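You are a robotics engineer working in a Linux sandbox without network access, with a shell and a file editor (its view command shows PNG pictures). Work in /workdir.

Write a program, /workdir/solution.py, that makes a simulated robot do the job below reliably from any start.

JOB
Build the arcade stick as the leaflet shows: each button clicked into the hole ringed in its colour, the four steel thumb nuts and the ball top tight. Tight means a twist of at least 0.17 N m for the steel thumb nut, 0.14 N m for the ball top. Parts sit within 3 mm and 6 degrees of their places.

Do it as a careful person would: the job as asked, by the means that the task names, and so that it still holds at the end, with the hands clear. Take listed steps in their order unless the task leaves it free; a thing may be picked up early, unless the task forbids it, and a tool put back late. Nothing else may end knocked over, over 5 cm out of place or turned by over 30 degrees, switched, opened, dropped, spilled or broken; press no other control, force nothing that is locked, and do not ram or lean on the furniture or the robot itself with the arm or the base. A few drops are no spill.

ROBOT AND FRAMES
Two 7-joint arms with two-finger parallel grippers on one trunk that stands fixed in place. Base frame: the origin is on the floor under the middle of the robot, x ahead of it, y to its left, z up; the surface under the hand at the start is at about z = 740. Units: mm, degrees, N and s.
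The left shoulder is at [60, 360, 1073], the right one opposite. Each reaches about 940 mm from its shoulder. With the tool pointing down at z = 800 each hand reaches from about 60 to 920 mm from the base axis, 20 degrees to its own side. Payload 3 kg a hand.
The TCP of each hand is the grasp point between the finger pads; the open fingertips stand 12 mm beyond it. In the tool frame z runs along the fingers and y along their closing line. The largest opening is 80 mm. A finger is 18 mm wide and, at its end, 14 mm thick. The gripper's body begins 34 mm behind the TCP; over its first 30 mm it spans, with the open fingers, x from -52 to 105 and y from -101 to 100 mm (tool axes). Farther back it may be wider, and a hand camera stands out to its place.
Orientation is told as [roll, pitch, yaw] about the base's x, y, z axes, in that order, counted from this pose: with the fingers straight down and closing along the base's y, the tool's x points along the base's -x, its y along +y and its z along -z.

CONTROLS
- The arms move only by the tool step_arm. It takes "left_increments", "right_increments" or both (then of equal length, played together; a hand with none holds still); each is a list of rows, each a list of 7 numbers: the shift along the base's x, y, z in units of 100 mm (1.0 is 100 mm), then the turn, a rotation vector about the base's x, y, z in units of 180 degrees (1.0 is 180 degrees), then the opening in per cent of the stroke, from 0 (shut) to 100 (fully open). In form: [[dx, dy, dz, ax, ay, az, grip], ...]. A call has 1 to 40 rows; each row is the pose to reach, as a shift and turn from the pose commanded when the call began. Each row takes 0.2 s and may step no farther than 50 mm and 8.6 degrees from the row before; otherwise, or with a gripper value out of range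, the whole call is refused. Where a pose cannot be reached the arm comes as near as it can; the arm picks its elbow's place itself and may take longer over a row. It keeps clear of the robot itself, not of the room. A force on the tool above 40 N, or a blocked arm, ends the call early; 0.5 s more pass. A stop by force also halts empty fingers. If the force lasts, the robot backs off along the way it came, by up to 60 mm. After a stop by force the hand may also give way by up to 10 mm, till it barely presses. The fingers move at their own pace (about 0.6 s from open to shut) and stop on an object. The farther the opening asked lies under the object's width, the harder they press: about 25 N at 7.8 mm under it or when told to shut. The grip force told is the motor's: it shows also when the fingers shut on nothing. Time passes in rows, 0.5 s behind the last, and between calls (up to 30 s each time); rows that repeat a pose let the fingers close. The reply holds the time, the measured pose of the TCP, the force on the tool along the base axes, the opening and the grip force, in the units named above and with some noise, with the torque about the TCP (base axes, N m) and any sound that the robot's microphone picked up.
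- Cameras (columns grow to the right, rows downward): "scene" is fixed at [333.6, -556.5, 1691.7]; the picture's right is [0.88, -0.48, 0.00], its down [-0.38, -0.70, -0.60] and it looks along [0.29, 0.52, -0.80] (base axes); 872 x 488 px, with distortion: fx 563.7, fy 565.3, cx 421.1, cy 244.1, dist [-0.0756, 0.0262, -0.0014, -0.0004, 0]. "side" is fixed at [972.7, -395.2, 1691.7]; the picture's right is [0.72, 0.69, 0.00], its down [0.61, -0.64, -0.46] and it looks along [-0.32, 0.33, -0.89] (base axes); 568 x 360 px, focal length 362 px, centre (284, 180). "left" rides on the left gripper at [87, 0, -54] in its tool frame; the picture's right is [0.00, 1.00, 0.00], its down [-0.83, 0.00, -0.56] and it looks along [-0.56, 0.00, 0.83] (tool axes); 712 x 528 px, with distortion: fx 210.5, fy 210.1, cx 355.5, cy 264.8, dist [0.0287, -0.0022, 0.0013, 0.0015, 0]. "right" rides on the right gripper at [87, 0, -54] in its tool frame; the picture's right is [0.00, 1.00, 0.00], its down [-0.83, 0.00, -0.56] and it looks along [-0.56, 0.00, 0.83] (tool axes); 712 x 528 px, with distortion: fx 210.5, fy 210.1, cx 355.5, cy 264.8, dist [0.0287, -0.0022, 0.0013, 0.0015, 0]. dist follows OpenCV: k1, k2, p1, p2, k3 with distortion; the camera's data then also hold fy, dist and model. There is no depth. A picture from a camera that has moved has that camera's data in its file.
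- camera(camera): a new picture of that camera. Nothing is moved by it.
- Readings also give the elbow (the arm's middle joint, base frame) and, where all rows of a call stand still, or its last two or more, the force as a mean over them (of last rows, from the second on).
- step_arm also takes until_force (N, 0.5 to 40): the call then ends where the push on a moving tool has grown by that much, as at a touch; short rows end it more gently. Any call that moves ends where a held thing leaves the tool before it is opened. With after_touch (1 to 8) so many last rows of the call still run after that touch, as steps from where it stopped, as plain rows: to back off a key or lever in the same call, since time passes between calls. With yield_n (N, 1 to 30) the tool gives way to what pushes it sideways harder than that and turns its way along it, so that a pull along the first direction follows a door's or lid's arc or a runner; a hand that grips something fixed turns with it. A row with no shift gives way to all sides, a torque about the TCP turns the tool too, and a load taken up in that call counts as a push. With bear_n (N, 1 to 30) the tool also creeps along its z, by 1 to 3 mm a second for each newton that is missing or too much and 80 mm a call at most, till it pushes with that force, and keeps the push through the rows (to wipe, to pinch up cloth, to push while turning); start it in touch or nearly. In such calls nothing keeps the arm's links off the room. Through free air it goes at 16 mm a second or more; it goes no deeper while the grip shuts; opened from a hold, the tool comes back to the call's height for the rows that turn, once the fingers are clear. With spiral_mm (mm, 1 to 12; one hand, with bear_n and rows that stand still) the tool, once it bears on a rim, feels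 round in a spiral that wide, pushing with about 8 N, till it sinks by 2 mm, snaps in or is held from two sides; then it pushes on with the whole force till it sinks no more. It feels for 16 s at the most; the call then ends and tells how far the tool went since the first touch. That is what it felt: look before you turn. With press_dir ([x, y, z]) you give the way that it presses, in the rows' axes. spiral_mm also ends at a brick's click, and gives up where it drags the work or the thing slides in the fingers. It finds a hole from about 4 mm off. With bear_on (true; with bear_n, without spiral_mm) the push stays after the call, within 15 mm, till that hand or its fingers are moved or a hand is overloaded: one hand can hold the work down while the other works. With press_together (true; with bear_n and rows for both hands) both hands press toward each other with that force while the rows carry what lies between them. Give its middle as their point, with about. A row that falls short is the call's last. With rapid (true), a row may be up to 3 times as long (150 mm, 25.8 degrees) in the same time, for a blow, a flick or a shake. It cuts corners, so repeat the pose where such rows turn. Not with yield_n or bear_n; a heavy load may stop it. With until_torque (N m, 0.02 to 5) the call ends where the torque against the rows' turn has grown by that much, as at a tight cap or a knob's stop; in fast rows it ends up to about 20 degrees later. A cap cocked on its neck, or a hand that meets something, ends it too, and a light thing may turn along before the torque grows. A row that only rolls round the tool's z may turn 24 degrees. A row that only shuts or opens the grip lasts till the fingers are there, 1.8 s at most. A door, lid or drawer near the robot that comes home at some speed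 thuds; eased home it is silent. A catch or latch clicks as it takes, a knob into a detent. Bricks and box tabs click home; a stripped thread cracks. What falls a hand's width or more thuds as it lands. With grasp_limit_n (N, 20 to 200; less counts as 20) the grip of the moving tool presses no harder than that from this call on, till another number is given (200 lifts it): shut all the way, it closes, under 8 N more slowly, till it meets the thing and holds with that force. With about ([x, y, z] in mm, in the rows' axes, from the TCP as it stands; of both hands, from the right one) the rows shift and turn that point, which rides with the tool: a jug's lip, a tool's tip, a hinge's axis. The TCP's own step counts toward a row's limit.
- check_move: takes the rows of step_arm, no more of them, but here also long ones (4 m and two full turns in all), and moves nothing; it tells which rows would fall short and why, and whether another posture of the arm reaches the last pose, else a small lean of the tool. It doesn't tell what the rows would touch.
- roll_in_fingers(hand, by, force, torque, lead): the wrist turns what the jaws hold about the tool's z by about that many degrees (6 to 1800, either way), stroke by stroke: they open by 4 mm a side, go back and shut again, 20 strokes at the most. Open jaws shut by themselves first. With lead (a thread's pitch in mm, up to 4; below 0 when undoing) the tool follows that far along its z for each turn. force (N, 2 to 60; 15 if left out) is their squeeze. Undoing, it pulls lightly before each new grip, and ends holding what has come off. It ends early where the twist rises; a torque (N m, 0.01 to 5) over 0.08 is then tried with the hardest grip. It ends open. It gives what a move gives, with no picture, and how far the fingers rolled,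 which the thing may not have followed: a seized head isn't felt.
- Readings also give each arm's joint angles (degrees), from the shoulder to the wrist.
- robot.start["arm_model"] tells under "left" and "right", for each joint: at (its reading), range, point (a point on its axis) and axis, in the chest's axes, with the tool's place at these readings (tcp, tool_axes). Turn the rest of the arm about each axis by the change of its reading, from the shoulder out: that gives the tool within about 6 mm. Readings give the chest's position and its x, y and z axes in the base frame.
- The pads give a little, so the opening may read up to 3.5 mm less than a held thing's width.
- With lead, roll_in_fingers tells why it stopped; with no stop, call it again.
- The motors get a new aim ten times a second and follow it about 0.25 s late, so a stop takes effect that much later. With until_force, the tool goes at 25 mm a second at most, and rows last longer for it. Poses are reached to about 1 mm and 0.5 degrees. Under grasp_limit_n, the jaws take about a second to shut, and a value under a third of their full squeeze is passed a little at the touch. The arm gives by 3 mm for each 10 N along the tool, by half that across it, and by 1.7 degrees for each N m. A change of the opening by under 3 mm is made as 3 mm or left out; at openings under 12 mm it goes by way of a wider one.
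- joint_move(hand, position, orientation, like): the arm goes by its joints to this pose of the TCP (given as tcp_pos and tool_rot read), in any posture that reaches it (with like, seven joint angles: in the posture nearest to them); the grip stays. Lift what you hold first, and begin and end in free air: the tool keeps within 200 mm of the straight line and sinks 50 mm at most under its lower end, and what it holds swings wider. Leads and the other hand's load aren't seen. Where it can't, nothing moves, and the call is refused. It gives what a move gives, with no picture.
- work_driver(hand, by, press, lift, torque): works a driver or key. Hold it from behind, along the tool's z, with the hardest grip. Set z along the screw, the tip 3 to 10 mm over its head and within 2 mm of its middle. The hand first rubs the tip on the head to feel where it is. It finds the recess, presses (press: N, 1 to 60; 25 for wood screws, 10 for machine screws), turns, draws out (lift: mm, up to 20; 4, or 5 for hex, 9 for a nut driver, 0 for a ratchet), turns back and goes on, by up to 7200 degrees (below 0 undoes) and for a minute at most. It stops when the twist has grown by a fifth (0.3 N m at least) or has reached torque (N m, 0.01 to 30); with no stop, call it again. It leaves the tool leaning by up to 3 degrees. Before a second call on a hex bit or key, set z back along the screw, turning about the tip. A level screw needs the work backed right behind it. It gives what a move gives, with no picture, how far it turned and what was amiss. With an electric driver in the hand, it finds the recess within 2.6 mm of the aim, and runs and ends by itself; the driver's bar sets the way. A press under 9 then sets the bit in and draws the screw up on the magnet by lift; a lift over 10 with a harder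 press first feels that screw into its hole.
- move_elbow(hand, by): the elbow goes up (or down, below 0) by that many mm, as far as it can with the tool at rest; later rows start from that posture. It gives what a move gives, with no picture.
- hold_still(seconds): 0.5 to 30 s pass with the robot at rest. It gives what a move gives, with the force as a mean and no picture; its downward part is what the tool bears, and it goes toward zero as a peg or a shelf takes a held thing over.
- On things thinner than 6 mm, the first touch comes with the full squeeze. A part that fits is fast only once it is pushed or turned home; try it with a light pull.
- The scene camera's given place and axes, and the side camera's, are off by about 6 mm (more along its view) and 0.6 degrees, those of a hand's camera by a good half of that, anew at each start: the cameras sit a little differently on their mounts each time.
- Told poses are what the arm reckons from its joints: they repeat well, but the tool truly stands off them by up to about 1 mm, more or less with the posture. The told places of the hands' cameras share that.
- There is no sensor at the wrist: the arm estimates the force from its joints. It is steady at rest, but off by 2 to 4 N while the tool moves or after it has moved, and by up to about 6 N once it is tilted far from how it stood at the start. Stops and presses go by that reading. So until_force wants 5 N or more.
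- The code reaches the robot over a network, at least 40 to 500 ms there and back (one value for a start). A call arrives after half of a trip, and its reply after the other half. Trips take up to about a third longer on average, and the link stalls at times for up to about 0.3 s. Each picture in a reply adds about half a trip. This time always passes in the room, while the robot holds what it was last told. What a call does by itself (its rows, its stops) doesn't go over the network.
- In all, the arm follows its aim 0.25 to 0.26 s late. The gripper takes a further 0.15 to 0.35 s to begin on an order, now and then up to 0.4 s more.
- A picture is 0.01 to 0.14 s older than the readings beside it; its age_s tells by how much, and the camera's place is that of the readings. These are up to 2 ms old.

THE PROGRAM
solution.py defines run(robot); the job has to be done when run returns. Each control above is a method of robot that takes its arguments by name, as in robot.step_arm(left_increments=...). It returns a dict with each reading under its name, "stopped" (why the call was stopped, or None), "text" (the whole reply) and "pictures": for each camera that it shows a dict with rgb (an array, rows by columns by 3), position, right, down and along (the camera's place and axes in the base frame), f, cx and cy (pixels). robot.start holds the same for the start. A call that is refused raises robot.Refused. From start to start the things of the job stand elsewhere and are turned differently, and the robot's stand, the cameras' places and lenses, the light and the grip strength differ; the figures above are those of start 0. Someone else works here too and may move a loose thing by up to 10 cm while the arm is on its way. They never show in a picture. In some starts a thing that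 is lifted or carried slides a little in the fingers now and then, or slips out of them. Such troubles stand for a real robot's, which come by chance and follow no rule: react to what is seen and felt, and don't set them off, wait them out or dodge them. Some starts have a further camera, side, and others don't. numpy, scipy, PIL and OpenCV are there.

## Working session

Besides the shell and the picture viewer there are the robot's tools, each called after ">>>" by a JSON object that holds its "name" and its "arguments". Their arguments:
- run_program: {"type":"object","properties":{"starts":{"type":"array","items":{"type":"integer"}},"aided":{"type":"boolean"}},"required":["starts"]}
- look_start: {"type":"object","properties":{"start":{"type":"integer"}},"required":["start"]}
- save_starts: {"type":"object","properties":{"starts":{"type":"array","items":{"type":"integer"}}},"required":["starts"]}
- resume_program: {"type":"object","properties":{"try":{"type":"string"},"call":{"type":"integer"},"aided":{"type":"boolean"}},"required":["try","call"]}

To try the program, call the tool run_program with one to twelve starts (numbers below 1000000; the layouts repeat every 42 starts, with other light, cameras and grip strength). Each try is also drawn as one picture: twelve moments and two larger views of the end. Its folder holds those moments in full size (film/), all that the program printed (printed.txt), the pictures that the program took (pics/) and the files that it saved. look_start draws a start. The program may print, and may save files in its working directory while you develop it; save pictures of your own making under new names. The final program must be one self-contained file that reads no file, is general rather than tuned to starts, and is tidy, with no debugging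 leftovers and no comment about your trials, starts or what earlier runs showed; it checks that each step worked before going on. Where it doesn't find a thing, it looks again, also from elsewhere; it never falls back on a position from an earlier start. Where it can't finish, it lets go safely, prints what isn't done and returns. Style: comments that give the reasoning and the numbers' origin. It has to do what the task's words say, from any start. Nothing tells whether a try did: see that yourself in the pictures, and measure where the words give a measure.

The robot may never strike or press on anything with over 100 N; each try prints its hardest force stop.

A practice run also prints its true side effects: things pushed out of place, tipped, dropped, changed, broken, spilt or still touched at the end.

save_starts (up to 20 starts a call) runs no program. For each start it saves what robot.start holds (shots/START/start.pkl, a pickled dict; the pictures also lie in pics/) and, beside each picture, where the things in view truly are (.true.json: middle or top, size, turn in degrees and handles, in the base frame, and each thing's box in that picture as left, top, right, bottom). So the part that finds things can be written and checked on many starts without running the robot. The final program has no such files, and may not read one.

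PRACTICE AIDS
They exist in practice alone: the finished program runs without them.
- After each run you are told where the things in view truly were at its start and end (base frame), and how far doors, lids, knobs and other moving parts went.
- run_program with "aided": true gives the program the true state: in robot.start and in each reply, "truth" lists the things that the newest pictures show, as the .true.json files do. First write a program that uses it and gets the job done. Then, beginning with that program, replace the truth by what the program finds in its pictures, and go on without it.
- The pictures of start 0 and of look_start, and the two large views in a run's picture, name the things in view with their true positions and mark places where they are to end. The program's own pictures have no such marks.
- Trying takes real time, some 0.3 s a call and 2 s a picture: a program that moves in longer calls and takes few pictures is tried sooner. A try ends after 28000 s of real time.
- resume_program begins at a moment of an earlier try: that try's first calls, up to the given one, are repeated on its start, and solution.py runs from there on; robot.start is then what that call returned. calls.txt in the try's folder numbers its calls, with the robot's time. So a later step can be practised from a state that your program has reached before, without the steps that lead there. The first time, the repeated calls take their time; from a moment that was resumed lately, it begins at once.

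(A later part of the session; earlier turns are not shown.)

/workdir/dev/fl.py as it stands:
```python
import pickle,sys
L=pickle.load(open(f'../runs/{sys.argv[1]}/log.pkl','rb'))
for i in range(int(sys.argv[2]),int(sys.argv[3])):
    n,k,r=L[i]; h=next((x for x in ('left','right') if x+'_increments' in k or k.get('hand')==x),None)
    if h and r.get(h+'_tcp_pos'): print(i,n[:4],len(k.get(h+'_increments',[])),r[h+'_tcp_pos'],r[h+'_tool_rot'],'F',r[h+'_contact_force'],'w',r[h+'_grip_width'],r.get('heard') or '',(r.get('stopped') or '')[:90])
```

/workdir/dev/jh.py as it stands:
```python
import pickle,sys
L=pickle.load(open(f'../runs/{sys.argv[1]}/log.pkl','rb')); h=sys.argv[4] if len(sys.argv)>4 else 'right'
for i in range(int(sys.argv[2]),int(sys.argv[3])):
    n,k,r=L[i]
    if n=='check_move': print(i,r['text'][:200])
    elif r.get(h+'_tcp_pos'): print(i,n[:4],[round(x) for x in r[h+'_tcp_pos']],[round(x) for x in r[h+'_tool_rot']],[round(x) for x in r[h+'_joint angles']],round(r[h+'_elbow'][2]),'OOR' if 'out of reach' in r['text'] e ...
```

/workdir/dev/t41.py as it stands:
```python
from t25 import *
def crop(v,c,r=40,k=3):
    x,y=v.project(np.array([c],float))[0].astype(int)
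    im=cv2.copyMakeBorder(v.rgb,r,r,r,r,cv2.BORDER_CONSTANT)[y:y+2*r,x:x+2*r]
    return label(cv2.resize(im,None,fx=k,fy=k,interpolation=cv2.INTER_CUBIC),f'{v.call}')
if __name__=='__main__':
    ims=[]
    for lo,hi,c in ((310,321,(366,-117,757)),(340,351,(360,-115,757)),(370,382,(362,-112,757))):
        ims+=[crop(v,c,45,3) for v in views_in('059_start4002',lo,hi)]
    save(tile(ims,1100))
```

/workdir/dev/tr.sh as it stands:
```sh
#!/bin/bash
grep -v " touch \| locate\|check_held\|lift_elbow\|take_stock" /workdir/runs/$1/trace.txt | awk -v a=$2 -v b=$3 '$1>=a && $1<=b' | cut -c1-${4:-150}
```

```bash
cd /workdir/dev; tail -28 ../runs/088_start154/trace.txt | cut -c1-220; python3 jh.py 088_start154 318 352 right; sed -n 325,340p ../runs/088_start154/calls.txt | cut -c1-260
```

```text
280 628s follow (877.9,-239.6,739.9) y-0.0 t0.0 0.47 e0.69 True
283 633s touch left -0.0 (877.9,-240.7,756.5) y45.3 t13.8 F[-1.6 -0.3 -0.5]  
285 635s pick [ 3.05  0.7  16.04] [ 5.52 12.97 45.08] w21.4 f39.3
290 652s touch left 7.5 (363.4,198.7,756.2) y75.2 t13.9 F[-1.4 -0.1  0.1] stop 
291 654s put_down ok
292 654s best_grasp thumb nut mounting=True right cost 1.4 w21.3 at (363.0,199.7,753.2) y104.9 t0.0 to (660.6,-11.3,803.6) y75.1 t0.0
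307 704s lift_elbow [-20. -41. -15. 153. -10.  67. -27.]
312 714s verify thumb nut first [365. 200. 749.]t70 s0.50 L0.50 NO YES [365. 199. 749.]t70 s0.45 L0.46
312 714s take_stock ball t 757,-193 1.00; blue b 721,-252 0.76; white  655,-297 0.72; white  730,-107 0.69; yellow 390,-42 0.69; washer 753,3 0.69; blue b 409,79 0.68; yellow 448,-43 0.65; black  436,-106 0.65; black  55
312 714s follow (363.0,199.7,740.0) y29.9 t0.0 0.41 e0.41 False
312 714s pick False
312 714s best_grasp thumb nut mounting=True none
315 728s best_grasp thumb nut mounting=False right cost 6.7 w21.2 at (360.0,198.1,757.6) y11.5 t20.8 to (359.2,204.2,755.6) y134.8 t45.0
317 734s follow (371.9,201.2,746.4) y-93.9 t70.1 0.44 e0.44 True
319 737s follow (371.9,201.3,746.7) y-93.6 t72.2 0.33 e0.37 True
321 742s touch left -0.0 (360.5,198.9,757.5) y11.4 t20.8 F[-1.1  0.1  0. ]  
323 744s pick [-7.06  0.37 14.14] [-47.2  -35.25  97.43] w21.1 f38.6
328 758s touch left 7.2 (359.8,204.3,758.1) y134.7 t45.0 F[-2.7  0.2 -0.4] stop 
329 760s put_down ok
330 760s can_follow NO right hand would fall short: row 4 (row 4: the arm would meet the other arm; short by 14.0 mm and 0.0 degrees; another p
331 760s can_follow NO right hand would fall short: row 4 (row 4: the arm would meet the other arm; short by 14.0 mm and 0.0 degrees; another p
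333 763s best_grasp TROUBLE the right arm was stopped on its way: out of reach
333 763s mount TROUBLE the right arm was stopped on its way: out of reach
336 768s recover TROUBLE the right arm was stopped on its way: out of reach
339 771s recover TROUBLE the right arm was stopped on its way: out of reach
342 774s recover TROUBLE the right arm was stopped on its way: out of reach
345 777s recover TROUBLE the right arm was stopped on its way: out of reach
348 780s recover TROUBLE the right arm was stopped on its way: out of reach
318 step [352, 197, 780] [0, -21, 12] [29, 46, 36, 110, -76, 41, 106] 1245 
320 step [352, 197, 780] [0, -21, 12] [29, 46, 36, 110, -76, 41, 106] 1245 
321 step [360, 199, 758] [0, -21, 12] [30, 49, 34, 107, -78, 40, 107] 1228 
322 step [360, 199, 757] [0, -21, 12] [30, 49, 34, 107, -78, 40, 107] 1228 
324 step [361, 199, 782] [0, -21, 12] [29, 46, 36, 109, -75, 40, 105] 1244 
325 step [360, 204, 800] [0, 45, 135] [44, 60, 41, 82, -70, 92, -30] 1177 
326 step [360, 204, 772] [0, 45, 135] [44, 64, 40, 81, -72, 91, -29] 1158 
327 step [360, 204, 758] [0, 45, 135] [44, 65, 40, 80, -72, 91, -29] 1149 
328 step [360, 204, 758] [0, 45, 135] [45, 65, 40, 80, -72, 90, -29] 1149 
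329 step [360, 204, 758] [0, 45, 135] [45, 65, 40, 80, -72, 90, -29] 1149 
330 right hand would fall short: row 4 (row 4: the arm would meet the other arm; short by 14.0 mm and 0.0 degrees; another posture of the arm reaches the last pose)
331 right hand would fall short: row 4 (row 4: the arm would meet the other arm; short by 14.0 mm and 0.0 degrees; another posture of the arm reaches the last pose)
332 step [360, 204, 784] [0, 45, 135] [44, 62, 40, 82, -71, 92, -30] 1166 
333 step [359, 204, 878] [0, 45, 135] [40, 54, 47, 85, -69, 97, -33] 1215 OOR
334 step [359, 204, 878] [0, 45, 135] [40, 54, 47, 85, -69, 97, -33] 1215 
335 step [360, 204, 886] [0, 45, 135] [27, 74, 76, 84, -94, 118, -31] 1139 OOR
336 step [360, 204, 886] [0, 45, 135] [27, 74, 76, 84, -95, 118, -31] 1139 OOR
337 step [360, 204, 886] [0, 45, 135] [27, 74, 76, 84, -95, 118, -31] 1139 
338 step [360, 204, 886] [0, 45, 135] [27, 74, 76, 84, -95, 118, -31] 1139 OOR
339 step [360, 204, 886] [0, 45, 135] [27, 74, 76, 84, -95, 118, -31] 1139 OOR
340 step [360, 204, 886] [0, 45, 135] [27, 74, 76, 84, -95, 118, -31] 1139 
341 step [360, 204, 886] [0, 45, 135] [27, 74, 76, 84, -95, 118, -31] 1139 OOR
342 step [360, 204, 886] [0, 45, 135] [27, 74, 76, 84, -95, 118, -31] 1139 OOR
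343 step [360, 204, 886] [0, 45, 135] [27, 74, 76, 84, -95, 118, -31] 1139 
344 step [360, 204, 886] [0, 45, 135] [27, 74, 76, 84, -95, 118, -31] 1139 OOR
345 step [360, 204, 886] [0, 45, 135] [27, 74, 76, 84, -95, 118, -31] 1139 OOR
346 step [360, 204, 886] [0, 45, 135] [27, 74, 76, 84, -95, 118, -31] 1139 
347 step [360, 204, 886] [0, 45, 135] [27, 74, 76, 84, -95, 118, -31] 1139 OOR
348 step [360, 204, 886] [0, 45, 135] [27, 74, 76, 84, -95, 118, -31] 1139 OOR
349 step [360, 204, 886] [0, 45, 135] [27, 74, 76, 84, -95, 118, -31] 1139 
350 step [360, 204, 886] [0, 45, 135] [27, 74, 76, 84, -95, 118, -31] 1139 OOR
351 step [360, 204, 886] [0, 45, 135] [27, 74, 76, 84, -95, 118, -31] 1139 OOR
325 751.2 s step_arm
326 752.6 s step_arm
327 756.9 s step_arm
328 758.4 s step_arm
329 760.0 s step_arm
330 760.2 s check_move
331 760.3 s check_move
332 761.7 s step_arm
333 763.4 s step_arm
334 764.9 s step_arm
335 766.9 s step_arm
336 767.8 s step_arm
337 769.2 s step_arm
338 770.0 s step_arm
339 770.8 s step_arm
340 772.2 s step_arm
```

```bash
cd /workdir/runs; grep -c "out of reach" 07[5-9]_*/printed.txt 08*/printed.txt | grep -v ":0"; echo; cat 088_start144/printed.txt; cat 088_start143/printed.txt; cd ../dev; ./tr.sh 088_start144 0 200 230
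```

```text
075_start108/printed.txt:3
075_start112/printed.txt:8
088_start154/printed.txt:7

board: the board has slipped out of the fingers
board: the fingers read 0.0 mm on the board
board: there is no way to grasp the board
board: there is no way to grasp the board
board: there is no way to grasp the board
board: there is no way to grasp the board
Stopped: the board could not be set in.
Not done, still to be set in: 1 x panel, 1 x board, 1 x lever, 2 x red button, 2 x yellow button, 2 x blue button, 2 x white button, 2 x black button, 1 x ball top, 4 x thumb nut, 1 x sleeve, 1 x washer.
calls 176 real 506 cpu 197
thumb nut: the fingers read 0.0 mm on the thumb nut
black button: the black button has slipped out of the fingers
black button: the fingers read 0.0 mm on the black button
black button: the fingers read 0.0 mm on the black button
black button: the fingers read 0.0 mm on the black button
black button: the black button does not go in
black button: the black button does not go in
Stopped: the black button could not be set in.
Not done, still to be set in: 2 x black button, 1 x ball top, 1 x sleeve, 1 x washer.
calls 1243 real 1818 cpu 437
49 74s survey case (645.0,100.4,740.2) y-89.9 t0.1 mounts [ 82.92  -1.89 -50.23][0.21 0.09 0.03] [ 85.44   1.77 -56.33][ 0.13  0.34 -0.12]
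49 74s best_grasp board mounting=True none
52 110s best_grasp board mounting=False right cost 6.8 w46.4 at (780.5,-30.8,759.0) y-173.6 t4.8 to (426.0,199.4,757.2) y101.9 t5.0
55 117s follow (800.3,-44.7,744.5) y144.9 t7.2 0.92 e0.92 True
57 120s follow (800.3,-44.8,744.4) y144.9 t7.1 0.90 e0.93 True
62 127s pick [17.11 15.27 15.52] [ 5.47 -5.55 41.71] w45.9 f24.3
68 146s put_down ok
69 146s best_grasp board mounting=True right cost 1.1 w43.2 at (426.1,172.3,755.0) y150.0 t0.0 to (625.6,55.4,769.2) y0.1 t0.1
72 150s follow (411.8,177.7,739.9) y61.2 t0.0 0.94 e0.95 True
74 153s follow (411.8,177.7,740.2) y61.2 t0.3 0.91 e0.93 True
78 159s pick [-14.51   0.06  15.47] [ 0.67 -0.06 90.37] w43.2 f24.2
80 166s STOP step_arm stopped in row 22 (right hand): the held thing left the tool; the commanded pose is now the measured one
80 166s mount TROUBLE the board has slipped out of the fingers
96 206s verify board first [746.  91. 753.]t4 s0.64 L0.64 NO YES [746.  91. 753.]t4 s0.58 L0.58
96 206s recover done
96 206s best_grasp board mounting=True none
99 221s best_grasp board mounting=False left cost 3.6 w11.2 at (759.7,79.0,769.5) y6.6 t4.4 to (409.2,162.0,758.4) y-59.1 t2.6
102 228s follow (748.2,93.1,750.3) y-84.3 t3.7 0.61 e0.61 True
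104 231s follow (748.2,93.1,750.4) y-84.3 t3.7 0.62 e0.62 True
107 236s pick TROUBLE the fingers read 0.0 mm on the board
107 236s mount TROUBLE the fingers read 0.0 mm on the board
124 287s verify board first [750.  91. 750.]t176 s0.94 L0.94 NO YES [750.  91. 750.]t177 s0.96 L0.97
124 287s recover done
124 287s best_grasp board mounting=True none
124 287s best_grasp board mounting=False none
124 287s best_grasp board mounting=False none
124 287s mount TROUBLE there is no way to grasp the board
140 351s verify board first [750.  91. 750.]t176 s0.85 L0.85 NO YES [746.  95. 749.]t176 s0.92 L0.93
140 351s recover done
140 351s best_grasp board mounting=True none
140 351s best_grasp board mounting=False none
140 351s best_grasp board mounting=False none
140 351s mount TROUBLE there is no way to grasp the board
156 417s verify board first [750.  91. 750.]t176 s0.86 L0.86 NO YES [750.  91. 750.]t177 s0.92 L0.93
156 417s recover done
156 417s best_grasp board mounting=True none
156 417s best_grasp board mounting=False none
156 417s best_grasp board mounting=False none
156 417s mount TROUBLE there is no way to grasp the board
172 483s verify board first [746.  95. 750.]t176 s0.85 L0.85 NO YES [746.  95. 750.]t177 s0.93 L0.93
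172 483s recover done
172 483s best_grasp board mounting=True none
172 483s best_grasp board mounting=False none
172 483s best_grasp board mounting=False none
172 483s mount TROUBLE there is no way to grasp the board
```

```bash
cd /workdir/dev; tail -75 ../runs/088_start143/trace.txt | grep -v " touch \| locate\|check_held\|lift_elbow" | cut -c1-260
```

```text
997 2412s lower TROUBLE the black button does not go in
997 2412s mount TROUBLE the black button does not go in
1003 2429s put_down ok
1030 2514s verify black button first [733. -32. 767.]t63 s0.31 L0.39 NO [736. -43. 762.]t163 s0.13 L0.20 [546. 203. 801.]t88 s0.15 L0.19 [545. 180. 801.]t83 s0.15 L0.19 YES
1030 2514s take_stock ball t 922,-195 0.93; sleeve 521,-165 0.82; washer 740,-52 0.68; black  363,-19 1.00 MISSING ['black button']
1072 2620s verify black button first [651. 105. 787.]t102 s0.26 L0.33 NO [650. 105. 788.]t113 s0.20 L0.27 [ 425. -391.  753.]t80 s0.07 L0.11 [1030. -174.  751.]t77 s0.00 L0.00 YES
1072 2620s take_stock ball t 922,-195 0.93; sleeve 521,-165 0.82; washer 740,-52 0.68; black  363,-19 1.00 MISSING ['black button']
1072 2620s search done
1106 2709s verify black button first [536. 155. 801.]t76 s0.30 L0.36 NO [535. 157. 800.]t66 s0.21 L0.27 [545. 174. 809.]t96 s0.16 L0.21 YES
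1106 2709s take_stock ball t 922,-195 0.93; sleeve 521,-165 0.82; washer 740,-52 0.68; black  363,-19 1.00 MISSING ['black button']
1106 2709s search done
1106 2709s recover done
1107 2709s best_grasp black button mounting=True left cost 0.9 w18.0 at (363.0,-19.3,777.0) y-89.9 t0.0 to (651.3,105.0,804.7) y14.3 t0.0
1110 2715s follow (363.2,-19.7,740.2) y30.1 t0.0 0.70 e0.95 True
1112 2718s follow (363.3,-19.6,739.6) y30.1 t0.0 0.69 e0.82 True
1116 2724s pick [-0.4  -0.04 37.41] [   0.12    0.35 -120.58] w17.5 f23.0
1234 2888s lower TROUBLE the black button does not go in
1234 2888s mount TROUBLE the black button does not go in
1240 2906s put_down ok
```

```bash
cd /workdir/dev; grep -n "black" ../runs/088_start143/trace.txt | head -3; ./tr.sh 088_start143 560 1000 260 | tail -60; ls ../runs/088_start143 ../runs/088_start143/film; ls ../runs/088_start144
```

```text
5:48 80s take_stock panel 633,413 0.82; board 740,59 0.88; ball t 922,-195 0.93; white  555,-275 0.84; sleeve 521,-165 0.82; blue b 607,-100 0.81; yellow 466,-183 0.80; thumb  673,-55 0.78; thumb  677,-244 0.78; thumb  530,-120 0.73; thumb  688,-194 0.72; yellow 437,55 0.72; blue b 440,135 0.71; washer 740,-52 0.68; black  723,-117 0.63; black  764,-236 0.61; lever 757,229 0.55; white  371,-197 0.53; red bu 606,-195 0.72; red bu 450,-54 0.73 MISSING []
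104:361 930s take_stock ball t 922,-195 0.93; white  555,-275 0.84; sleeve 521,-165 0.82; blue b 607,-100 0.81; yellow 466,-183 0.80; yellow 437,55 0.72; blue b 440,135 0.71; washer 740,-52 0.68; black  723,-117 0.63; black  764,-236 0.61; white  371,-197 0.53; red bu 606,-195 0.72; red bu 450,-54 0.73; thumb  728,-295 0.61 MISSING []
218:624 1489s best_grasp black button mounting=True right cost 1.1 w18.0 at (763.5,-235.7,775.9) y60.0 t0.0 to (651.4,104.8,804.3) y14.0 t0.0
566 1390s pick [ 0.7   0.02 36.97] [ 0.27 -0.05 30.01] w23.6 f23.0
576 1409s lower ok
577 1411s click ok
578 1412s mount ok
579 1412s best_grasp white button mounting=True right cost 1.1 w23.2 at (554.8,-275.0,776.9) y60.0 t0.0 to (605.8,1.7,804.4) y104.3 t0.0
582 1418s follow (555.3,-274.5,740.2) y0.0 t0.0 0.99 e0.99 True
584 1421s follow (555.2,-274.5,739.7) y0.0 t0.0 0.76 e0.83 True
589 1428s pick [ 0.09  0.1  37.65] [ 0.03  0.07 59.79] w23.4 f22.9
598 1447s lower ok
599 1449s click ok
600 1451s mount ok
601 1451s best_grasp yellow button mounting=True right cost 2.2 w23.2 at (437.1,54.5,777.0) y165.0 t0.0 to (567.2,2.5,804.5) y44.3 t0.0
604 1456s follow (436.3,55.1,740.3) y0.0 t0.0 0.60 e0.97 True
606 1460s follow (436.4,55.1,739.8) y-0.0 t0.0 0.60 e0.79 True
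611 1467s pick [ 1.4  -0.03 37.09] [  0.17  -0.14 164.79] w23.2 f23.2
621 1485s lower ok
622 1488s click ok
623 1489s mount ok
624 1489s best_grasp black button mounting=True right cost 1.1 w18.0 at (763.5,-235.7,775.9) y60.0 t0.0 to (651.4,104.8,804.3) y14.0 t0.0
627 1495s follow (763.8,-235.2,739.0) y0.0 t0.0 0.71 e0.73 True
629 1498s follow (763.7,-235.2,739.1) y-0.0 t0.0 0.64 e0.68 True
634 1505s pick [-0.07 -0.2  38.24] [ 0.1   0.26 59.78] w17.5 f23.1
638 1514s STOP step_arm stopped in row 6 (right hand): the held thing left the tool; the commanded pose is now the measured one
638 1514s mount TROUBLE the black button has slipped out of the fingers
666 1599s verify black button first [715. -99. 763.]t92 s0.34 L0.39 NO [716. -95. 768.]t107 s0.03 L0.09 [730. -41. 769.]t107 s0.15 L0.25 YES [651. 105. 799.]t179 s0.30 L0.41
666 1599s recover done
666 1599s best_grasp black button mounting=True none
669 1626s best_grasp black button mounting=False left cost 34.4 w20.1 at (656.3,111.9,813.2) y-125.2 t57.7 to (349.7,-30.1,758.9) y-143.2 t50.0
672 1632s follow (651.5,104.4,816.8) y-176.8 t0.7 0.50 e0.93 True
674 1636s follow (651.5,104.4,816.9) y-175.4 t0.8 0.49 e0.90 True
678 1644s pick TROUBLE the fingers read 0.0 mm on the black button
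678 1644s mount TROUBLE the fingers read 0.0 mm on the black button
706 1733s verify black button first [719. -96. 762.]t94 s0.24 L0.31 NO [ 725. -100.  765.]t102 s0.11 L0.19 [550. 207. 804.]t73 s0.10 L0.14 YES [651. 105. 798.]t173 s0.34 L0.44
706 1733s recover done
706 1733s best_grasp black button mounting=True none
709 1762s best_grasp black button mounting=False right cost 34.5 w20.3 at (653.8,100.7,814.5) y120.3 t56.9 to (348.1,-11.8,757.1) y154.4 t45.2
712 1770s follow (649.7,108.0,816.1) y179.8 t6.6 0.40 e0.53 True
714 1773s follow (649.7,108.0,816.1) y179.7 t6.6 0.40 e0.53 True
718 1782s pick TROUBLE the fingers read 0.0 mm on the black button
718 1782s mount TROUBLE the fingers read 0.0 mm on the black button
753 1888s verify black button first [715. -98. 764.]t92 s0.34 L0.39 NO [719. -95. 770.]t81 s0.01 L0.05 [730. -40. 771.]t63 s0.08 L0.16 [542. 203. 807.]t104 s0.21 L0.27 YES [650. 105. 799.]t180 s0.30 L0.40
753 1888s recover done
753 1888s best_grasp black button mounting=True none
756 1916s best_grasp black button mounting=False left cost 35.5 w20.8 at (651.4,105.6,814.2) y-146.7 t43.3 to (349.6,-27.7,755.7) y-150.4 t45.0
758 1921s follow (648.8,103.6,816.7) y-177.1 t0.2 0.31 e0.57 True
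760 1924s follow (649.3,103.2,817.2) y-177.1 t0.2 0.33 e0.61 True
764 1933s pick TROUBLE the fingers read 0.0 mm on the black button
764 1933s mount TROUBLE the fingers read 0.0 mm on the black button
792 2022s verify black button first [548. 186. 801.]t65 s0.22 L0.28 NO [547. 188. 804.]t66 s0.08 L0.10 [550. 208. 802.]t82 s0.09 L0.11 [724. -98. 763.]t102 s0.08 L0.15 YES
836 2136s verify black button first [651. 105. 787.]t0 s0.47 L0.54 NO [651. 105. 788.]t0 s0.00 L0.00 [535. 158. 801.]t66 s0.21 L0.27 [545. 171. 808.]t95 s0.15 L0.19 YES
836 2136s search done
867 2225s verify black button first [537. 194. 792.]t101 s0.21 L0.25 NO [538. 194. 786.]t101 s0.17 L0.19 YES
867 2225s search done
867 2225s recover done
870 2231s best_grasp black button mounting=True right cost 1.1 w18.0 at (723.1,-116.5,776.6) y75.0 t0.0 to (651.2,104.9,804.4) y14.3 t0.0
873 2239s follow (723.4,-115.8,739.7) y-0.0 t0.0 0.77 e0.82 True
875 2242s follow (723.4,-115.9,739.4) y0.0 t0.0 0.67 e0.73 True
880 2249s pick [ 0.74  0.21 37.24] [-0.14  0.1  74.78] w17.5 f22.8
997 2412s lower TROUBLE the black button does not go in
997 2412s mount TROUBLE the black button does not go in
../runs/088_start143:
calls.txt
film
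film.png
log.pkl
pics
printed.txt
solution.py
trace.txt

../runs/088_start143/film:
00_0s.png
01_69s.png
02_139s.png
03_281s.png
04_444s.png
05_762s.png
06_946s.png
07_1307s.png
08_1621s.png
09_2239s.png
10_2614s.png
11_2912s.png
calls.txt
film
film.png
log.pkl
pics
printed.txt
solution.py
trace.txt
```

```bash
cd /workdir/dev; cat src/d_find.py
```

```text
# ---------------------------------------------------------------- finding things

CELL = 2.0
MAP_X, MAP_Y = np.arange(200, 1080, CELL), np.arange(-660, 660, CELL)


class Plan:
    """What the views show of level slices over the table, cell by cell."""

    def __init__(self, views):
        self.views, self.slices = views, {}

    def slice(self, height):
        """The colour that each view sees at each cell; beyond 62 degrees from plumb it sees too poorly."""
        if height not in self.slices:
            layers = np.full((len(self.views), len(MAP_X), len(MAP_Y)), UNSEEN, np.uint8)
            cells = grid(MAP_X, MAP_Y, [TABLE_Z + height])
            for layer, view in zip(layers, self.views):
                near = np.linalg.norm(cells[:, :2] - view.eye[:2], axis=1) < 1.9 * (view.eye[2] - TABLE_Z - height)
                layer.ravel()[near] = view.colours_at(cells[near])
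            self.slices[height] = layers
        return self.slices[height]

    def share(self, colours, heights):
        """Per cell, the share of sightings with one of these colours; a body fills all its heights."""
        shares = []
        for height in heights:
            layers = self.slice(height)
            shares.append(np.isin(layers, colours).sum(0) / np.maximum((layers != UNSEEN).sum(0), 1))
        return np.min(shares, axis=0).astype(np.float32)


def spots(share, ground, length, width, count, last_y):
    """The places and yaws at which a rectangle (with no width: a disc) is filled in the map
    share, and has the map ground around it."""
    rim = float(np.clip(0.25 * length, 6, 14))
    half = int((math.hypot(length, width or 0) / 2 + 1.5 * rim) / CELL)
    x, y = np.meshgrid(*[np.arange(-half, half + 1) * CELL] * 2, indexing="ij")
    best, best_yaw = np.full(share.shape, -1, np.float32), np.zeros(share.shape, np.float32)
    for yaw in np.arange(0, 180, min(15.0, 900 / length)) if width else [0.0]:
        cos, sin = math.cos(math.radians(yaw)), math.sin(math.radians(yaw))
        beyond = (np.maximum(np.abs(x * cos + y * sin) - length / 2, np.abs(y * cos - x * sin) - width / 2)
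                  if width else np.hypot(x, y) - length / 2)
        inner, outer = beyond < 0, (beyond > CELL) & (beyond < rim)
        match = cv2.filter2D(share, -1, inner / inner.sum()) * (0.1 + cv2.filter2D(ground, -1, outer / outer.sum()))
        best_yaw[match > best] = yaw
        best = np.maximum(best, match)
    found, best[:, MAP_Y > last_y] = [], -1
    while len(found) < count and best.max() > 0.15:
        i, j = np.unravel_index(best.argmax(), best.shape)
        found.append((MAP_X[i], MAP_Y[j], float(best_yaw[i, j])))
        cv2.circle(best, (int(j), int(i)), int(0.6 * max(width or length, 22) / CELL), -1.0, -1)
    return found


def body_points(part):
    """Points whose hull is the part's coloured body."""
    length, width = part.kind.size
    if width:
        return carry(part.pose, grid([-length / 2, 0, length / 2], [-width / 2, 0, width / 2], part.kind.levels))
    return carry(part.pose, part.shape.cloud)


def best_views(views, part, others=()):
    """Up to three views that see the most of a part from nearest by."""
    points = body_points(part)
    points, ranked = points[::1 + len(points) // 40], []
    for view in views:
        seen = view.sees(points, others).mean()
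        if seen > 0.4:
            ranked.append(((np.linalg.norm(view.eye - part.pose[:3, 3]) + gap(view.camera, part.pose)) / seen, view))
    ranked.sort(key=lambda pair: pair[0])
    return [view for cost, view in ranked[:3] if cost < 2 * ranked[0][0]]


def filling(any_colour, main_colour, part=None):
    """How well a part's colours fill a patch, from their shares of it; the main one has to make up 40 %.
    Of a pale part that lies on its side on the table, about half mirrors the table."""
    mirrors = part and part.kind.colours[0] == PALE and 45 < tilt_of(part.pose) < 135 and part.middle[2] < TABLE_Z + 35
    return np.minimum((1.8 if mirrors else 1) * np.minimum(any_colour, 2.5 * main_colour), 1)


def colour_match(part, view, others):
    """How well the part's colour fills its outline in a view and ends there, from 0 to 1."""
    pixels = np.clip(view.project(body_points(part)), -2000, 2000)
    outside = np.ones(view.colours.shape, np.uint8)
    cv2.fillConvexPoly(outside, cv2.convexHull(np.round(16 * pixels).astype(np.int32)), 0, shift=4)
    away, depth = cv2.distanceTransform(outside, cv2.DIST_L2, 3), np.linalg.norm(part.pose[:3, 3] - view.eye)

    def colours_in(mask):
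        rows, columns = (indices[::1 + mask.sum() // 1000] for indices in np.nonzero(mask))
        if others and len(rows):
            seen = view.sees(view.eye + depth * view.rays(np.stack([columns, rows], 1)), others)
            rows, columns = rows[seen], columns[seen]
        return view.colours[rows, columns]

    body = colours_in((cv2.dilate(outside, np.ones((3, 3))) == 0) & (view.colours != UNSEEN))
    around = colours_in((away > 2) & (away < 5) & (view.colours != UNSEEN))
    if len(body) < 12 or len(around) < 12:
        return 0.0
    main = part.kind.colours[0]
    shaded = main == PALE and depth < 160       # in the hand's shadow bare metal may be dark all over
    filled = filling(np.isin(body, part.kind.colours).mean(), 1 if shaded else np.mean(body == main), part)
    blends_in = any(other.kind in FLOORS and other.kind.colours[0] == main and other.covers(part.middle) for other in others)
    return float(filled * (0.75 if blends_in else 1 - 0.6 * np.mean(around == main)))


def board_merit(views):
    """A function that rates poses of the board by the blue on it and beside it. Seen from the
    front its two sockets are not blue; its back is blue all over."""
    face, rim = grid(span(-37, 37, 7), span(-15, 15, 7), [1.7]), rectangle(-42, 42, -20, 20, 1.7)[0]
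    sockets = np.concatenate([grid(span(-18, 18, 6), [-12.5], [10]), grid([13, 19], [5, 13], [12])])
    bare = np.min([solid.distance(face) for solid in BOARD.shape.solids[1:]], axis=0) > 2
    points, beside = np.concatenate([face, rim, sockets]), np.full(len(rim), -1 / len(rim))
    front = np.concatenate([bare / bare.sum(), beside, np.full(len(sockets), -0.4 / len(sockets))])
    back = np.concatenate([np.full(len(face), 1 / len(face)), beside, np.zeros(len(sockets))])
    maps = [cv2.GaussianBlur((view.colours == BLUE).astype(np.float32), (0, 0), 1.0) for view in views]

    def merit(turns, places):
        moved, total = points @ turns.transpose(0, 2, 1) + places[:, None], 0
        for view, blue in zip(views, maps):
            facing = np.sum((view.eye - places) * turns[:, :, 2], axis=1, keepdims=True) > 0
            total += np.sum(view.sample(view.project(moved), blue) * np.where(facing, front, back), axis=1)
        return total
    return merit


def board_pose(place, views, fallen):
    """On the tray's rails the board lies any way round and askew by up to 35 degrees; after a fall
    it may lie anyhow. From each first guess, a cloud of random poses is drawn in on its best."""
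    merit, chance, found = board_merit(views), np.random.default_rng(0), []
    rolls, askew, loose = (range(0, 360, 60), 180, 2) if fallen else ([0], 35, 1)
    for yaw, roll in itertools.product(range(0, 360, 45), rolls):
        middle, spread = np.array([*place, yaw, 0, roll]), np.diag([12.0, 12, 5 * loose, 15, 13 * loose, 13 * loose]) ** 2
        for _ in range(12):
            tries = chance.multivariate_normal(middle, spread, 400)
            tries[:, 4:] = np.clip(tries[:, 4:], [-askew, roll - askew], [askew, roll + askew])
            merits = merit(Rotation.from_euler("ZYX", tries[:, 3:], degrees=True).as_matrix(), tries[:, :3])
            best = tries[np.argsort(-merits)[:50]]
            middle, spread = best.mean(0), 1.3 * np.cov(best.T)
        found.append((merits.max(), *middle))
    _, x, y, z, yaw, pitch, roll = max(found)
    return upright(x, y, z, yaw) @ turn(0, pitch, 0) @ turn(roll, 0, 0)


def in_holes(known):
    """The poses of a button that has dropped into a hole of the panel, down to its catches."""
    return [part.pose @ shift(*hole, PANEL_TOP - CATCHES) for part in known if part.kind is PANEL for hole in BIG_HOLES + SMALL_HOLES]


def examine_hole(kind, pose, views):
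    """In its ring a coloured button has hardly any edges, but an empty hole is dark. White takes on the table's tint."""
    mouth, colours = pose @ shift(0, 0, CATCHES), kind.colours + (TABLE,) * (PALE in kind.colours)
    shares = [np.isin(view.colours_at(carry(mouth, circle(0, 0, 0, 8)[0])), colours).mean()
              for view in best_views(views, Part(kind, mouth))]
    return Part(kind, pose, np.mean(shares or [0]) ** 4)


def examine(kind, pose, views, reach=6.0, others=()):
    """Fits a kind of part near a pose, and scores how much it looks like one."""
    if kind in BUTTONS.values() and any(np.linalg.norm(pose - hole) < 0.5 for hole in in_holes(others)):
        return examine_hole(kind, pose, views)
    views = best_views(views, Part(kind, pose), others)
    if not views:
        return Part(kind, pose, 0.0, 0.0)
    toppled = tilt_of(pose) > 10 and kind is not BALL
    tilts = (toppled or kind in (BOARD, WASHER)) and len(views) > 1     # these two may lie askew on the tray
    spread = (reach, reach, 8, 15, 15) if tilts else (reach, reach, 0.5, 0.1, 0.1)
    spread += (8 if kind.size[1] or toppled else 0,)
    pose = slide(kind.shape, pose, views, reach, others)
    if kind.size[1] or tilts:
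        pose, _ = fit(kind.shape, pose, views, spread, 14 if toppled and kind is LEVER else 8, others)
    if kind is BOARD:       # its outline is the same after a half turn, its sockets are not
        both = np.array([pose, pose @ turn(0, 0, 180)])
        pose = both[board_merit(views)(both[:, :3, :3], both[:, :3, 3]).argmax()]
    part = Part(kind, fit(kind.shape, pose, views, spread, 3, others)[0])
    # The arm's own errors keep the views from agreeing to a pixel, so each is scored with some slack.
    part.edges = np.median([fit(kind.shape, part.pose, [view], (0.7, 0.7, 0.7, 0.3, 0.3, 0.3), 2, others)[1] for view in views])
    part.score = part.edges * np.median([colour_match(part, view, others) for view in views])
    return part


def last_y(known):
    """Beyond the panel's place, to the case's left, stands other people's work with boards of its own."""
    return next((part.pose[1, 3] + 430 for part in known if part.kind is CASE), math.inf)


def board_guesses(plan, known, fallen):
    heights = (*BOARD.feet, 25, 35, 45) if fallen else BOARD.feet
    blue = np.max([plan.share((BLUE,), [height]) for height in heights], axis=0)
    for x, y, _ in spots(blue, np.ones_like(blue), 70, 0, 3 + fallen, last_y(known)):   # two may be the blue buttons
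        place = x, y, TABLE_Z + (22 if fallen else 12)
        views = best_views(plan.views, Part(BOARD, upright(*place)), [] if fallen else known)
        if views:
            yield board_pose(place, views, fallen)


def guesses(kind, plan, known):
    """Poses at which the plan has the colours and size of this kind of part, standing as it was laid out."""
    if kind is BOARD:
        yield from board_guesses(plan, known, False)
        return
    if kind is WASHER:      # on its peg it may hang at a slant, and half under the board
        for tray, yaw in itertools.product([part for part in known if part.kind is TRAY], range(0, 360, 90)):
            yield tray.pose @ upright(*WASHER_PEG, yaw) @ shift(0, 0, -4) @ turn(15, 0, 0)
    for foot in kind.feet:
        levels = [foot + level for level in kind.levels]
        nearby = cv2.blur(plan.share(kind.colours[:1], levels[-1:]), (int(kind.size[0] / 8),) * 2)
        share = np.minimum(plan.share(kind.colours, levels), 3 * nearby)
        ground = np.max([plan.share((TABLE, WOOD)[:1 if kind is TRAY else 2], [level]) for level in levels], axis=0)
        for x, y, yaw in spots(share, ground, *kind.size, kind.count + (2 if kind.size[1] else 8), last_y(known)):
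            pose = upright(x, y, TABLE_Z + foot, yaw)
            yield pose
            if kind in (CASE, PANEL, TRAY):
                yield pose @ turn(0, 0, 180)


def likely_tiles(kind, plan, known):
    """The tiles of 20 mm that show a kind's colour over their floor, with that floor's height."""
    @functools.cache
    def shows(height):
        shares = (cv2.blur(plan.share(colours, [height]), (4, 4)) for colours in (kind.colours, kind.colours[:1]))
        return cv2.dilate(filling(*shares), np.ones((10, 10)))

    near_table = cv2.blur(plan.share((TABLE, WOOD), [0]), (40, 40)) > 0.3
    levels = kind.levels + (0.8 * kind.size[0],) * (len(kind.tilts) > 1)    # the last is for when it lies on its side
    for i, j in grid(np.arange(0, len(MAP_X), 10), np.arange(0, len(MAP_Y), 10)):
        x, y, floor = MAP_X[i], MAP_Y[j], floor_under(known, MAP_X[i], MAP_Y[j])
        heights = [2 * round((floor - TABLE_Z + level) / 2) for level in levels]
        if (near_table[i, j] or floor > TABLE_Z) and y < last_y(known) and max(shows(z)[i, j] for z in heights) > 0.7:
            yield x, y, floor


def fallen_guesses(kind, plan, known):
    """Poses of a part that has fallen. On the panel a pale one hardly stands out by its colour, so
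    each way that it can lie is slid over all likely tiles, and rated by its edges and its colour.
    The best are kept for each way and each floor."""
    if kind is BOARD:
        return list(board_guesses(plan, known, True))
    lies = [kind.shape.laid(turn(0, 0, yaw) @ turn(tilt, 0, 0)) for tilt in kind.tilts
            for yaw in (range(0, 360, 24) if tilt % 180 else range(0, 90, 15) if kind.size[1] else [0])]
    shifts, tries = grid(span(-10, 10, 1.7), span(-10, 10, 1.7), [0.0]), collections.defaultdict(list)
    body = kind.shape.cloud[::1 + len(kind.shape.cloud) // 30]
    for place in likely_tiles(kind, plan, known):
        screens = [part for part in known if part.kind in (CASE, PANEL)]
        views = best_views(plan.views, Part(kind, shift(*place)), screens)
        for way, lie in enumerate(lies) if len(views) > 1 else []:      # one view alone is easily fooled
            pose = shift(*place) @ lie
            strengths = np.hstack([edge_strengths(kind.shape, pose, view, shifts, across=1.0) for view in views])
            seen = np.array([view.colours_at(carry(pose, body) + shifts[:, None]) for view in views])
            filled = filling(np.isin(seen, kind.colours).mean((0, 2)), (seen == kind.colours[0]).mean((0, 2)), Part(kind, pose))
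            merit = strengths.sum(1) / (strengths.shape[1] + 30) * filled ** 2
            part = Part(kind, shift(*shifts[merit.argmax()]) @ pose, merit.max())
            if not any(coincide(part, other) for other in known):
                tries[way, place[2]].append(part)
    return [part.pose for found in tries.values() for part in sorted(found, key=lambda part: -part.score)[:1 + 20 // len(lies)]]


def is_sunk(part, known):
    """Whether it would reach into the table or the case's floor: the lever's box looks the same upside down."""
    floor = floor_under([other for other in known if other.kind is CASE], *part.middle[:2])
    return carry(part.pose, part.shape.cloud)[:, 2].min() < floor - 5


def turned_about(part, views, known, screens):
    """A part that has come to rest against something may lie at any slant and height. So from where
    its middle was found it is fitted in turns 22.5 degrees apart; gives the ones that fit best."""
    kind, views, fits = part.kind, best_views(views, part, screens), []
    if len(views) < 2:
        return []
    for tilt, roll in itertools.product(span(0, 180, 22.5), span(0, 67.5, 22.5) if kind.size[1] else [0]):
        for yaw in np.linspace(0, 360, max(1, round(16 * math.sin(math.radians(tilt)))), endpoint=False):
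            pose = upright(*part.middle, yaw) @ turn(tilt, 0, 0) @ turn(0, 0, roll) @ shift(*-kind.shape.cloud.mean(0))
            if not is_sunk(Part(kind, shift(0, 0, 10) @ pose), known):
                pose = slide(kind.shape, pose, views, kind.size[0] / 8, screens)
                fits.append(fit(kind.shape, pose, views, (6, 6, 6, 15, 15, 15), kind.size[0] / 4, screens))
    return [pose for pose, _ in sorted(fits, key=lambda pair: -pair[1])[:10]]


def overlaps(part, other):
    """Whether two findings claim the same place. As laid out only the tray and the panel's rest carry
    things, and the board may cover the washer."""
    if {TRAY, PANEL_REST} & {part.kind, other.kind} or {part.kind, other.kind} == {BOARD, WASHER}:
        return False
    return part.covers(other.pose[:3, 3]) or other.covers(part.pose[:3, 3])


def coincide(part, other):
    """Fallen parts may lie on any others but not in them, and what is seen on the leaflet is only a picture."""
    if other.kind is LEAFLET:
        return other.covers(part.middle)
    if other.kind is PANEL and part.kind is WASHER:     # a dark hole in its ring looks much like it
        return np.linalg.norm(carry(inverse(other.pose), part.middle)[:2] - BIG_HOLES, axis=1).min() < 6
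    if other.kind in (*FLOORS, PANEL_REST):
        return False
    nearest = np.linalg.norm(carry(other.pose, other.shape.cloud) - part.middle, axis=1).min()
    apart = (part.middle - other.middle)[:2 if part.kind.colours[0] == other.kind.colours[0] else 3]
    return nearest < 4 or np.linalg.norm(apart) < 15


GOOD_SCORE, POOR_SCORE = 0.4, 0.2


def resembles(part, other):
    return part.kind is other.kind and np.linalg.norm(part.middle - other.middle) < 10 and tilt_of(inverse(other.pose) @ part.pose) < 40


def find_fallen(kind, plan, known, ghosts):
    """All findings of a part that may lie anyhow, the likeliest first. ghosts: earlier ones that have proved false."""
    screens = [part for part in known if part.kind in (CASE, PANEL, BOARD)]

    def belied(part):
        return sum(resembles(part, ghost) for ghost in ghosts)

    def ranked(parts):
        return sorted((part for part in parts if part.score > POOR_SCORE and belied(part) < 3 and not is_sunk(part, known)
                       and not any(coincide(part, other) for other in known)), key=lambda part: -part.score / 2 ** belied(part))

    poses = [*guesses(kind, plan, known), *fallen_guesses(kind, plan, known), *in_holes(known) * kind.name.endswith("button")]
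    found = left = ranked(examine(kind, pose, plan.views, 4 + kind.size[0] / 25, screens) for pose in poses)
    for _ in range(2 if len(kind.tilts) > 1 else 0):    # where the likeliest spots fit poorly, all slants are tried there
        if left and found[0].score < 0.65:
            slanted = [examine(kind, pose, plan.views, 1.2, screens) for pose in turned_about(left[0], plan.views, known, screens)]
            found = ranked(found + [part for part in slanted if part.score > left[0].score + 0.04])     # more freedom fits better anyway
            left = [part for part in left if np.linalg.norm(part.middle - left[0].middle) > kind.size[0]]
    return found


def distinctness(part, findings):
    """A finding counts for less where another kind fits too: from straight above, a button has the ball's outline."""
    return part.score - 0.5 * max((other.score for other in findings if other.kind is not part.kind and overlaps(part, other)), default=0)


def find_parts(views, kinds, known=()):
    """The best findings of these kinds as they were laid out, no more than the kit has, clear of the known parts."""
    plan, parts = Plan(views), list(known)

    def is_clear(part):
        return not any(overlaps(part, other) for other in parts)

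    for group in ([CASE], [PANEL], [TRAY, BOARD], KINDS[4:]):       # first those that hide others
        screens = [part for part in parts if part.kind in (CASE, PANEL, BOARD)]
        findings = [examine(kind, pose, views, 4 + kind.size[0] / 25, screens) for kind in group if kind in kinds
                    for pose in guesses(kind, plan, parts) if is_clear(Part(kind, pose))]
        findings = [part for part in findings if part.score > GOOD_SCORE]
        for part in sorted(findings, key=lambda part: -distinctness(part, findings)):
            if sum(other.kind is part.kind for other in parts) < part.kind.count and is_clear(part):
                parts.append(part)
    return parts[len(known):]


def rolled(ball, yaw, tilt):
    """The pose of the ball with its middle where it is, and its flat turned this far from straight down."""
    return upright(*carry(ball.pose, BALL_MIDDLE * UP), yaw) @ turn(tilt, 0, 0) @ shift(0, 0, -BALL_MIDDLE)


def find_hole(ball, views):
    """The ball's pose with its hole, 6 mm wide, where the views show a spot darker than all round it; or None."""
    poses = np.array([rolled(ball, yaw, tilt) for tilt in span(48, 180, 4)
                      for yaw in np.linspace(0, 360, 1 + int(90 * math.sin(math.radians(tilt))), endpoint=False)])
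    rings = np.array([[carry(pose, circle(0, 0, 0, radius)[0]) for radius in (1.4, 4.6)] for pose in poses])
    merits, weights = [], []
    for view in views:
        inner, outer = view.sample(view.project(rings))[..., 0].transpose(1, 0, 2)
        facing = np.sum(unit(poses[:, :3, 3] - view.eye) * poses[:, :3, 2], axis=1)
        merits.append(1 - inner.mean(1) / (np.percentile(outer, 20, axis=1) + 1))
        weights.append(np.maximum(facing - 0.3, 0) * view.sees(poses[:, :3, 3]))
    merit = np.sum(np.multiply(merits, weights), axis=0) / (np.sum(weights, axis=0) + 0.1)
    return poses[merit.argmax()] if merit.max() > 0.15 else None


def find_leaflet(plan, case):
    """The leaflet faces the robot behind the case and leans back by 25 degrees. Its foot is the
    line with table before it and paper behind it."""
    foot = np.roll(plan.share((TABLE,), [0]), 2, axis=0) * np.roll(plan.share((PALE,), [0]), -2, axis=0)
    foot = cv2.blur(foot, (int(LEAFLET.size[1] / CELL), 3))
    foot[:, np.abs(MAP_Y - case.pose[1, 3]) > 150] = foot[MAP_X < case.pose[0, 3] + 100] = 0
    i, j = np.unravel_index(foot.argmax(), foot.shape)
    if foot[i, j] < 0.25:
        return None
    pose = shift(MAP_X[i], MAP_Y[j], TABLE_Z) @ turn(0, -65, 0) @ shift(150, 0, 0)
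    views = [view for view in plan.views if view.eye[0] > MAP_X[i] - 350]
    return Part(LEAFLET, fit(LEAFLET.shape, slide(LEAFLET.shape, pose, views, 15), views, (3, 3, 0, 0, 0, 0.1))[0])


def calibrate(views, case):
    """The true place of a hand's camera in the tool's frame; its told place is several mm off.

    It is fitted to the finger pads and to the case, which lies level and at one spot in all the
    views. The unknowns: the scene's shift and turn in the tool's frame, the case's shift and
    yaw, and for each view the arm's own error.
    """
    def pads(view):
        bare = view.from_tool()
        bare.fingers = Shape([])
        return pad_shape(view.opening), np.eye(4), bare

    # The fingers have several edges side by side, so all shifts are tried before any is refined.
    shifts = grid(*[span(-12, 12, 1)] * 3)
    best = sum(edge_strengths(*pads(view), shifts, across=1.2).sum(1) for view in views).argmax()
    mount = shift(*-shifts[best]) @ inverse(views[0].tool) @ views[0].camera
    for view in views:
        view.mount_at(mount)
    near = [view for view in views if gap(view.camera, case) < 260]
    case = slide(CASE.shape, case, near, 16)
    spread = np.array([3, 3, 3, 0.4, 0.4, 0.4, 8, 8, 1, 2] + [0.3, 0.3, 0.3, 0.1, 0.1, 0.1] * len(near))
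    moved = 0 * spread
    for reach in (6, 5, 4, 3, 2, 2, 1.5, 1.5):
        blocks = [np.insert(edge_rows(*pads(view), reach, 0), [6] * (len(spread) - 6), 0, axis=1) for view in views]
        for k, view in enumerate(near):
            rows = edge_rows(CASE.shape, inverse(view.tool) @ case, view.from_tool(), reach, 0)
            shifts, turns = rows[:, :3] @ view.tool[:3, :3].T, rows[:, 3:6] @ view.tool[:3, :3].T
            yaws = turns[:, 2] + shifts @ np.cross(UP, (view.tool - case)[:3, 3]) * math.pi / 180
            blocks.append(np.column_stack([rows[:, :6], shifts, yaws, np.kron(np.eye(len(near))[k], rows[:, :6]), rows[:, 6:]]))
        moved[10:] = 0
        step, _ = solve(np.vstack(blocks), spread, moved, reach)
        mount, moved = inverse(nudged(np.eye(4), step[:6])) @ mount, moved + step
        case = nudged(case, np.insert(step[6:10], 3, [0, 0]))
        for view in views:
            view.mount_at(mount)
    return mount
```

View /workdir/runs/088_start143/film.png

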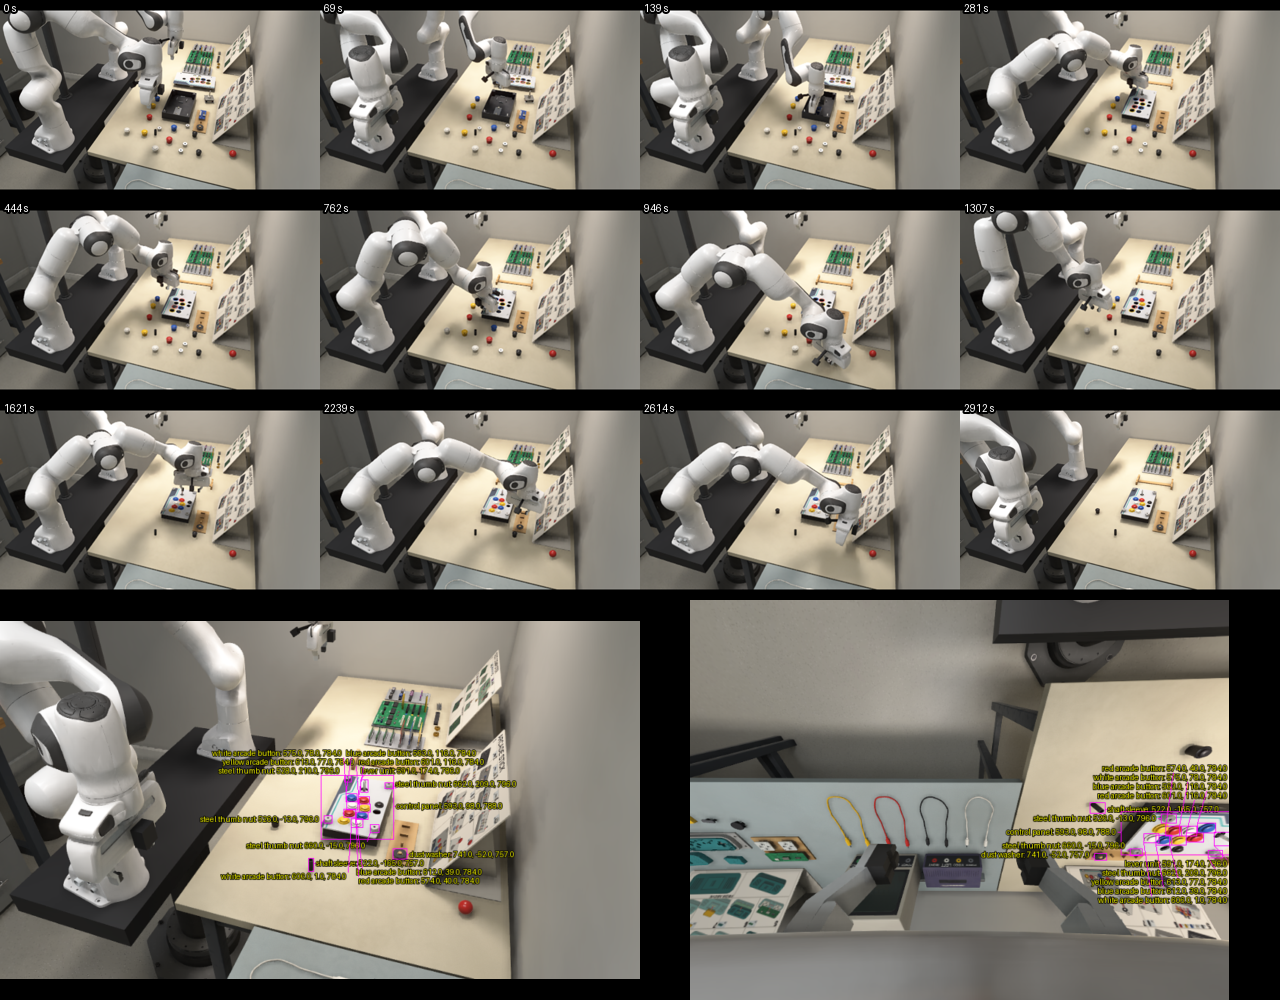

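```bash
cd /workdir/dev; cat t47.py; python3 fl.py 088_start143 633 642; sed -n 636,680p ../runs/088_start143/calls.txt | tr '\n' ';'; ls ../runs/088_start143/pics | sed -n 150,200p | tr '\n' ' '
```

```text
from t41 import *
run=sys.argv[1]; V=views_in(run,int(sys.argv[2]),int(sys.argv[3]))
save((255*(tile([label(cv2.resize(v.rgb[100:528,156:556][::-1,::-1],None,fx=0.93,fy=0.93),v.call) for v in V],1500)/255.)**0.7).astype(np.uint8))
633 step 4 [763.4, -234.7, 777.3] [0.0, -0.2, 59.8] F [0.5, -0.1, 3.7] w 17.5  
635 step 4 [763.5, -235.3, 800.6] [-0.1, -0.1, 59.8] F [1.1, -0.3, -1.5] w 17.5  
636 step 20 [694.1, 115.6, 836.6] [-0.1, -0.3, 13.7] F [1.0, -1.3, -1.0] w 17.5  
638 step 6 [650.5, 104.6, 847.4] [-0.1, -0.3, 13.7] F [0.5, -0.5, -1.9] w 0.0  stopped in row 6 (right hand): the held thing left the tool; the commanded pose is now the
639 step 4 [650.5, 104.6, 847.5] [-0.1, -0.3, 13.7] F [0.5, -0.5, -1.9] w 7.9  
640 step 9 [650.3, 104.5, 889.6] [-0.1, -0.3, 13.7] F [0.2, -0.4, -1.3] w 7.9  
641 step 10 [650.6, 104.8, 879.9] [0.1, -0.3, -52.0] F [0.1, -0.7, -0.3] w 79.4  
636 1512.0 s step_arm;637 1512.2 s camera;638 1514.5 s step_arm;639 1516.2 s step_arm;640 1518.8 s step_arm;641 1521.6 s step_arm;642 1521.9 s camera;643 1523.2 s step_arm;644 1526.8 s step_arm;645 1527.1 s camera;646 1528.5 s step_arm;647 1532.3 s step_arm;648 1532.5 s camera;649 1560.1 s step_arm;650 1565.7 s step_arm;651 1566.0 s camera;652 1567.7 s step_arm;653 1572.5 s step_arm;654 1572.8 s camera;655 1574.9 s step_arm;656 1579.5 s step_arm;657 1579.8 s camera;658 1581.5 s step_arm;659 1586.1 s step_arm;660 1586.4 s camera;661 1588.5 s step_arm;662 1592.9 s step_arm;663 1593.2 s camera;664 1594.9 s step_arm;665 1599.1 s step_arm;666 1599.5 s camera;667 1620.7 s step_arm;668 1625.9 s step_arm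;669 1626.2 s check_move;670 1627.9 s move_elbow;671 1632.4 s step_arm;672 1632.7 s camera;673 1635.9 s step_arm;674 1636.3 s camera;675 1637.6 s step_arm;676 1638.8 s step_arm;677 1642.2 s step_arm;678 1644.4 s step_arm;679 1646.2 s step_arm;680 1650.2 s step_arm;1189_left.png 1192_left.json 1192_left.png 1194_left.json 1194_left.png 121_left.json 121_left.png 126_left.json 126_left.png 128_left.json 128_left.png 134_left.json 134_left.png 137_left.json 137_left.png 148_left.json 148_left.png 151_left.json 151_left.png 157_right.json 157_right.png 159_right.json 159_right.png 164_right.json 164_right.png 168_right.json 168_right.png 171_right.json 171_right.png 227_right.json 227_right.png 232_right.json 232_right.png 234_right.json 234_right.png 239_right.json 239_right.png 252_left.json 252_left.png 255_left.json 255_left.png 259_left.json 259_left.png 262_left.json 262_left.png 264_left.json 264_left.png 316_left.json 316_left.png 321_right.json 321_right.png 
```

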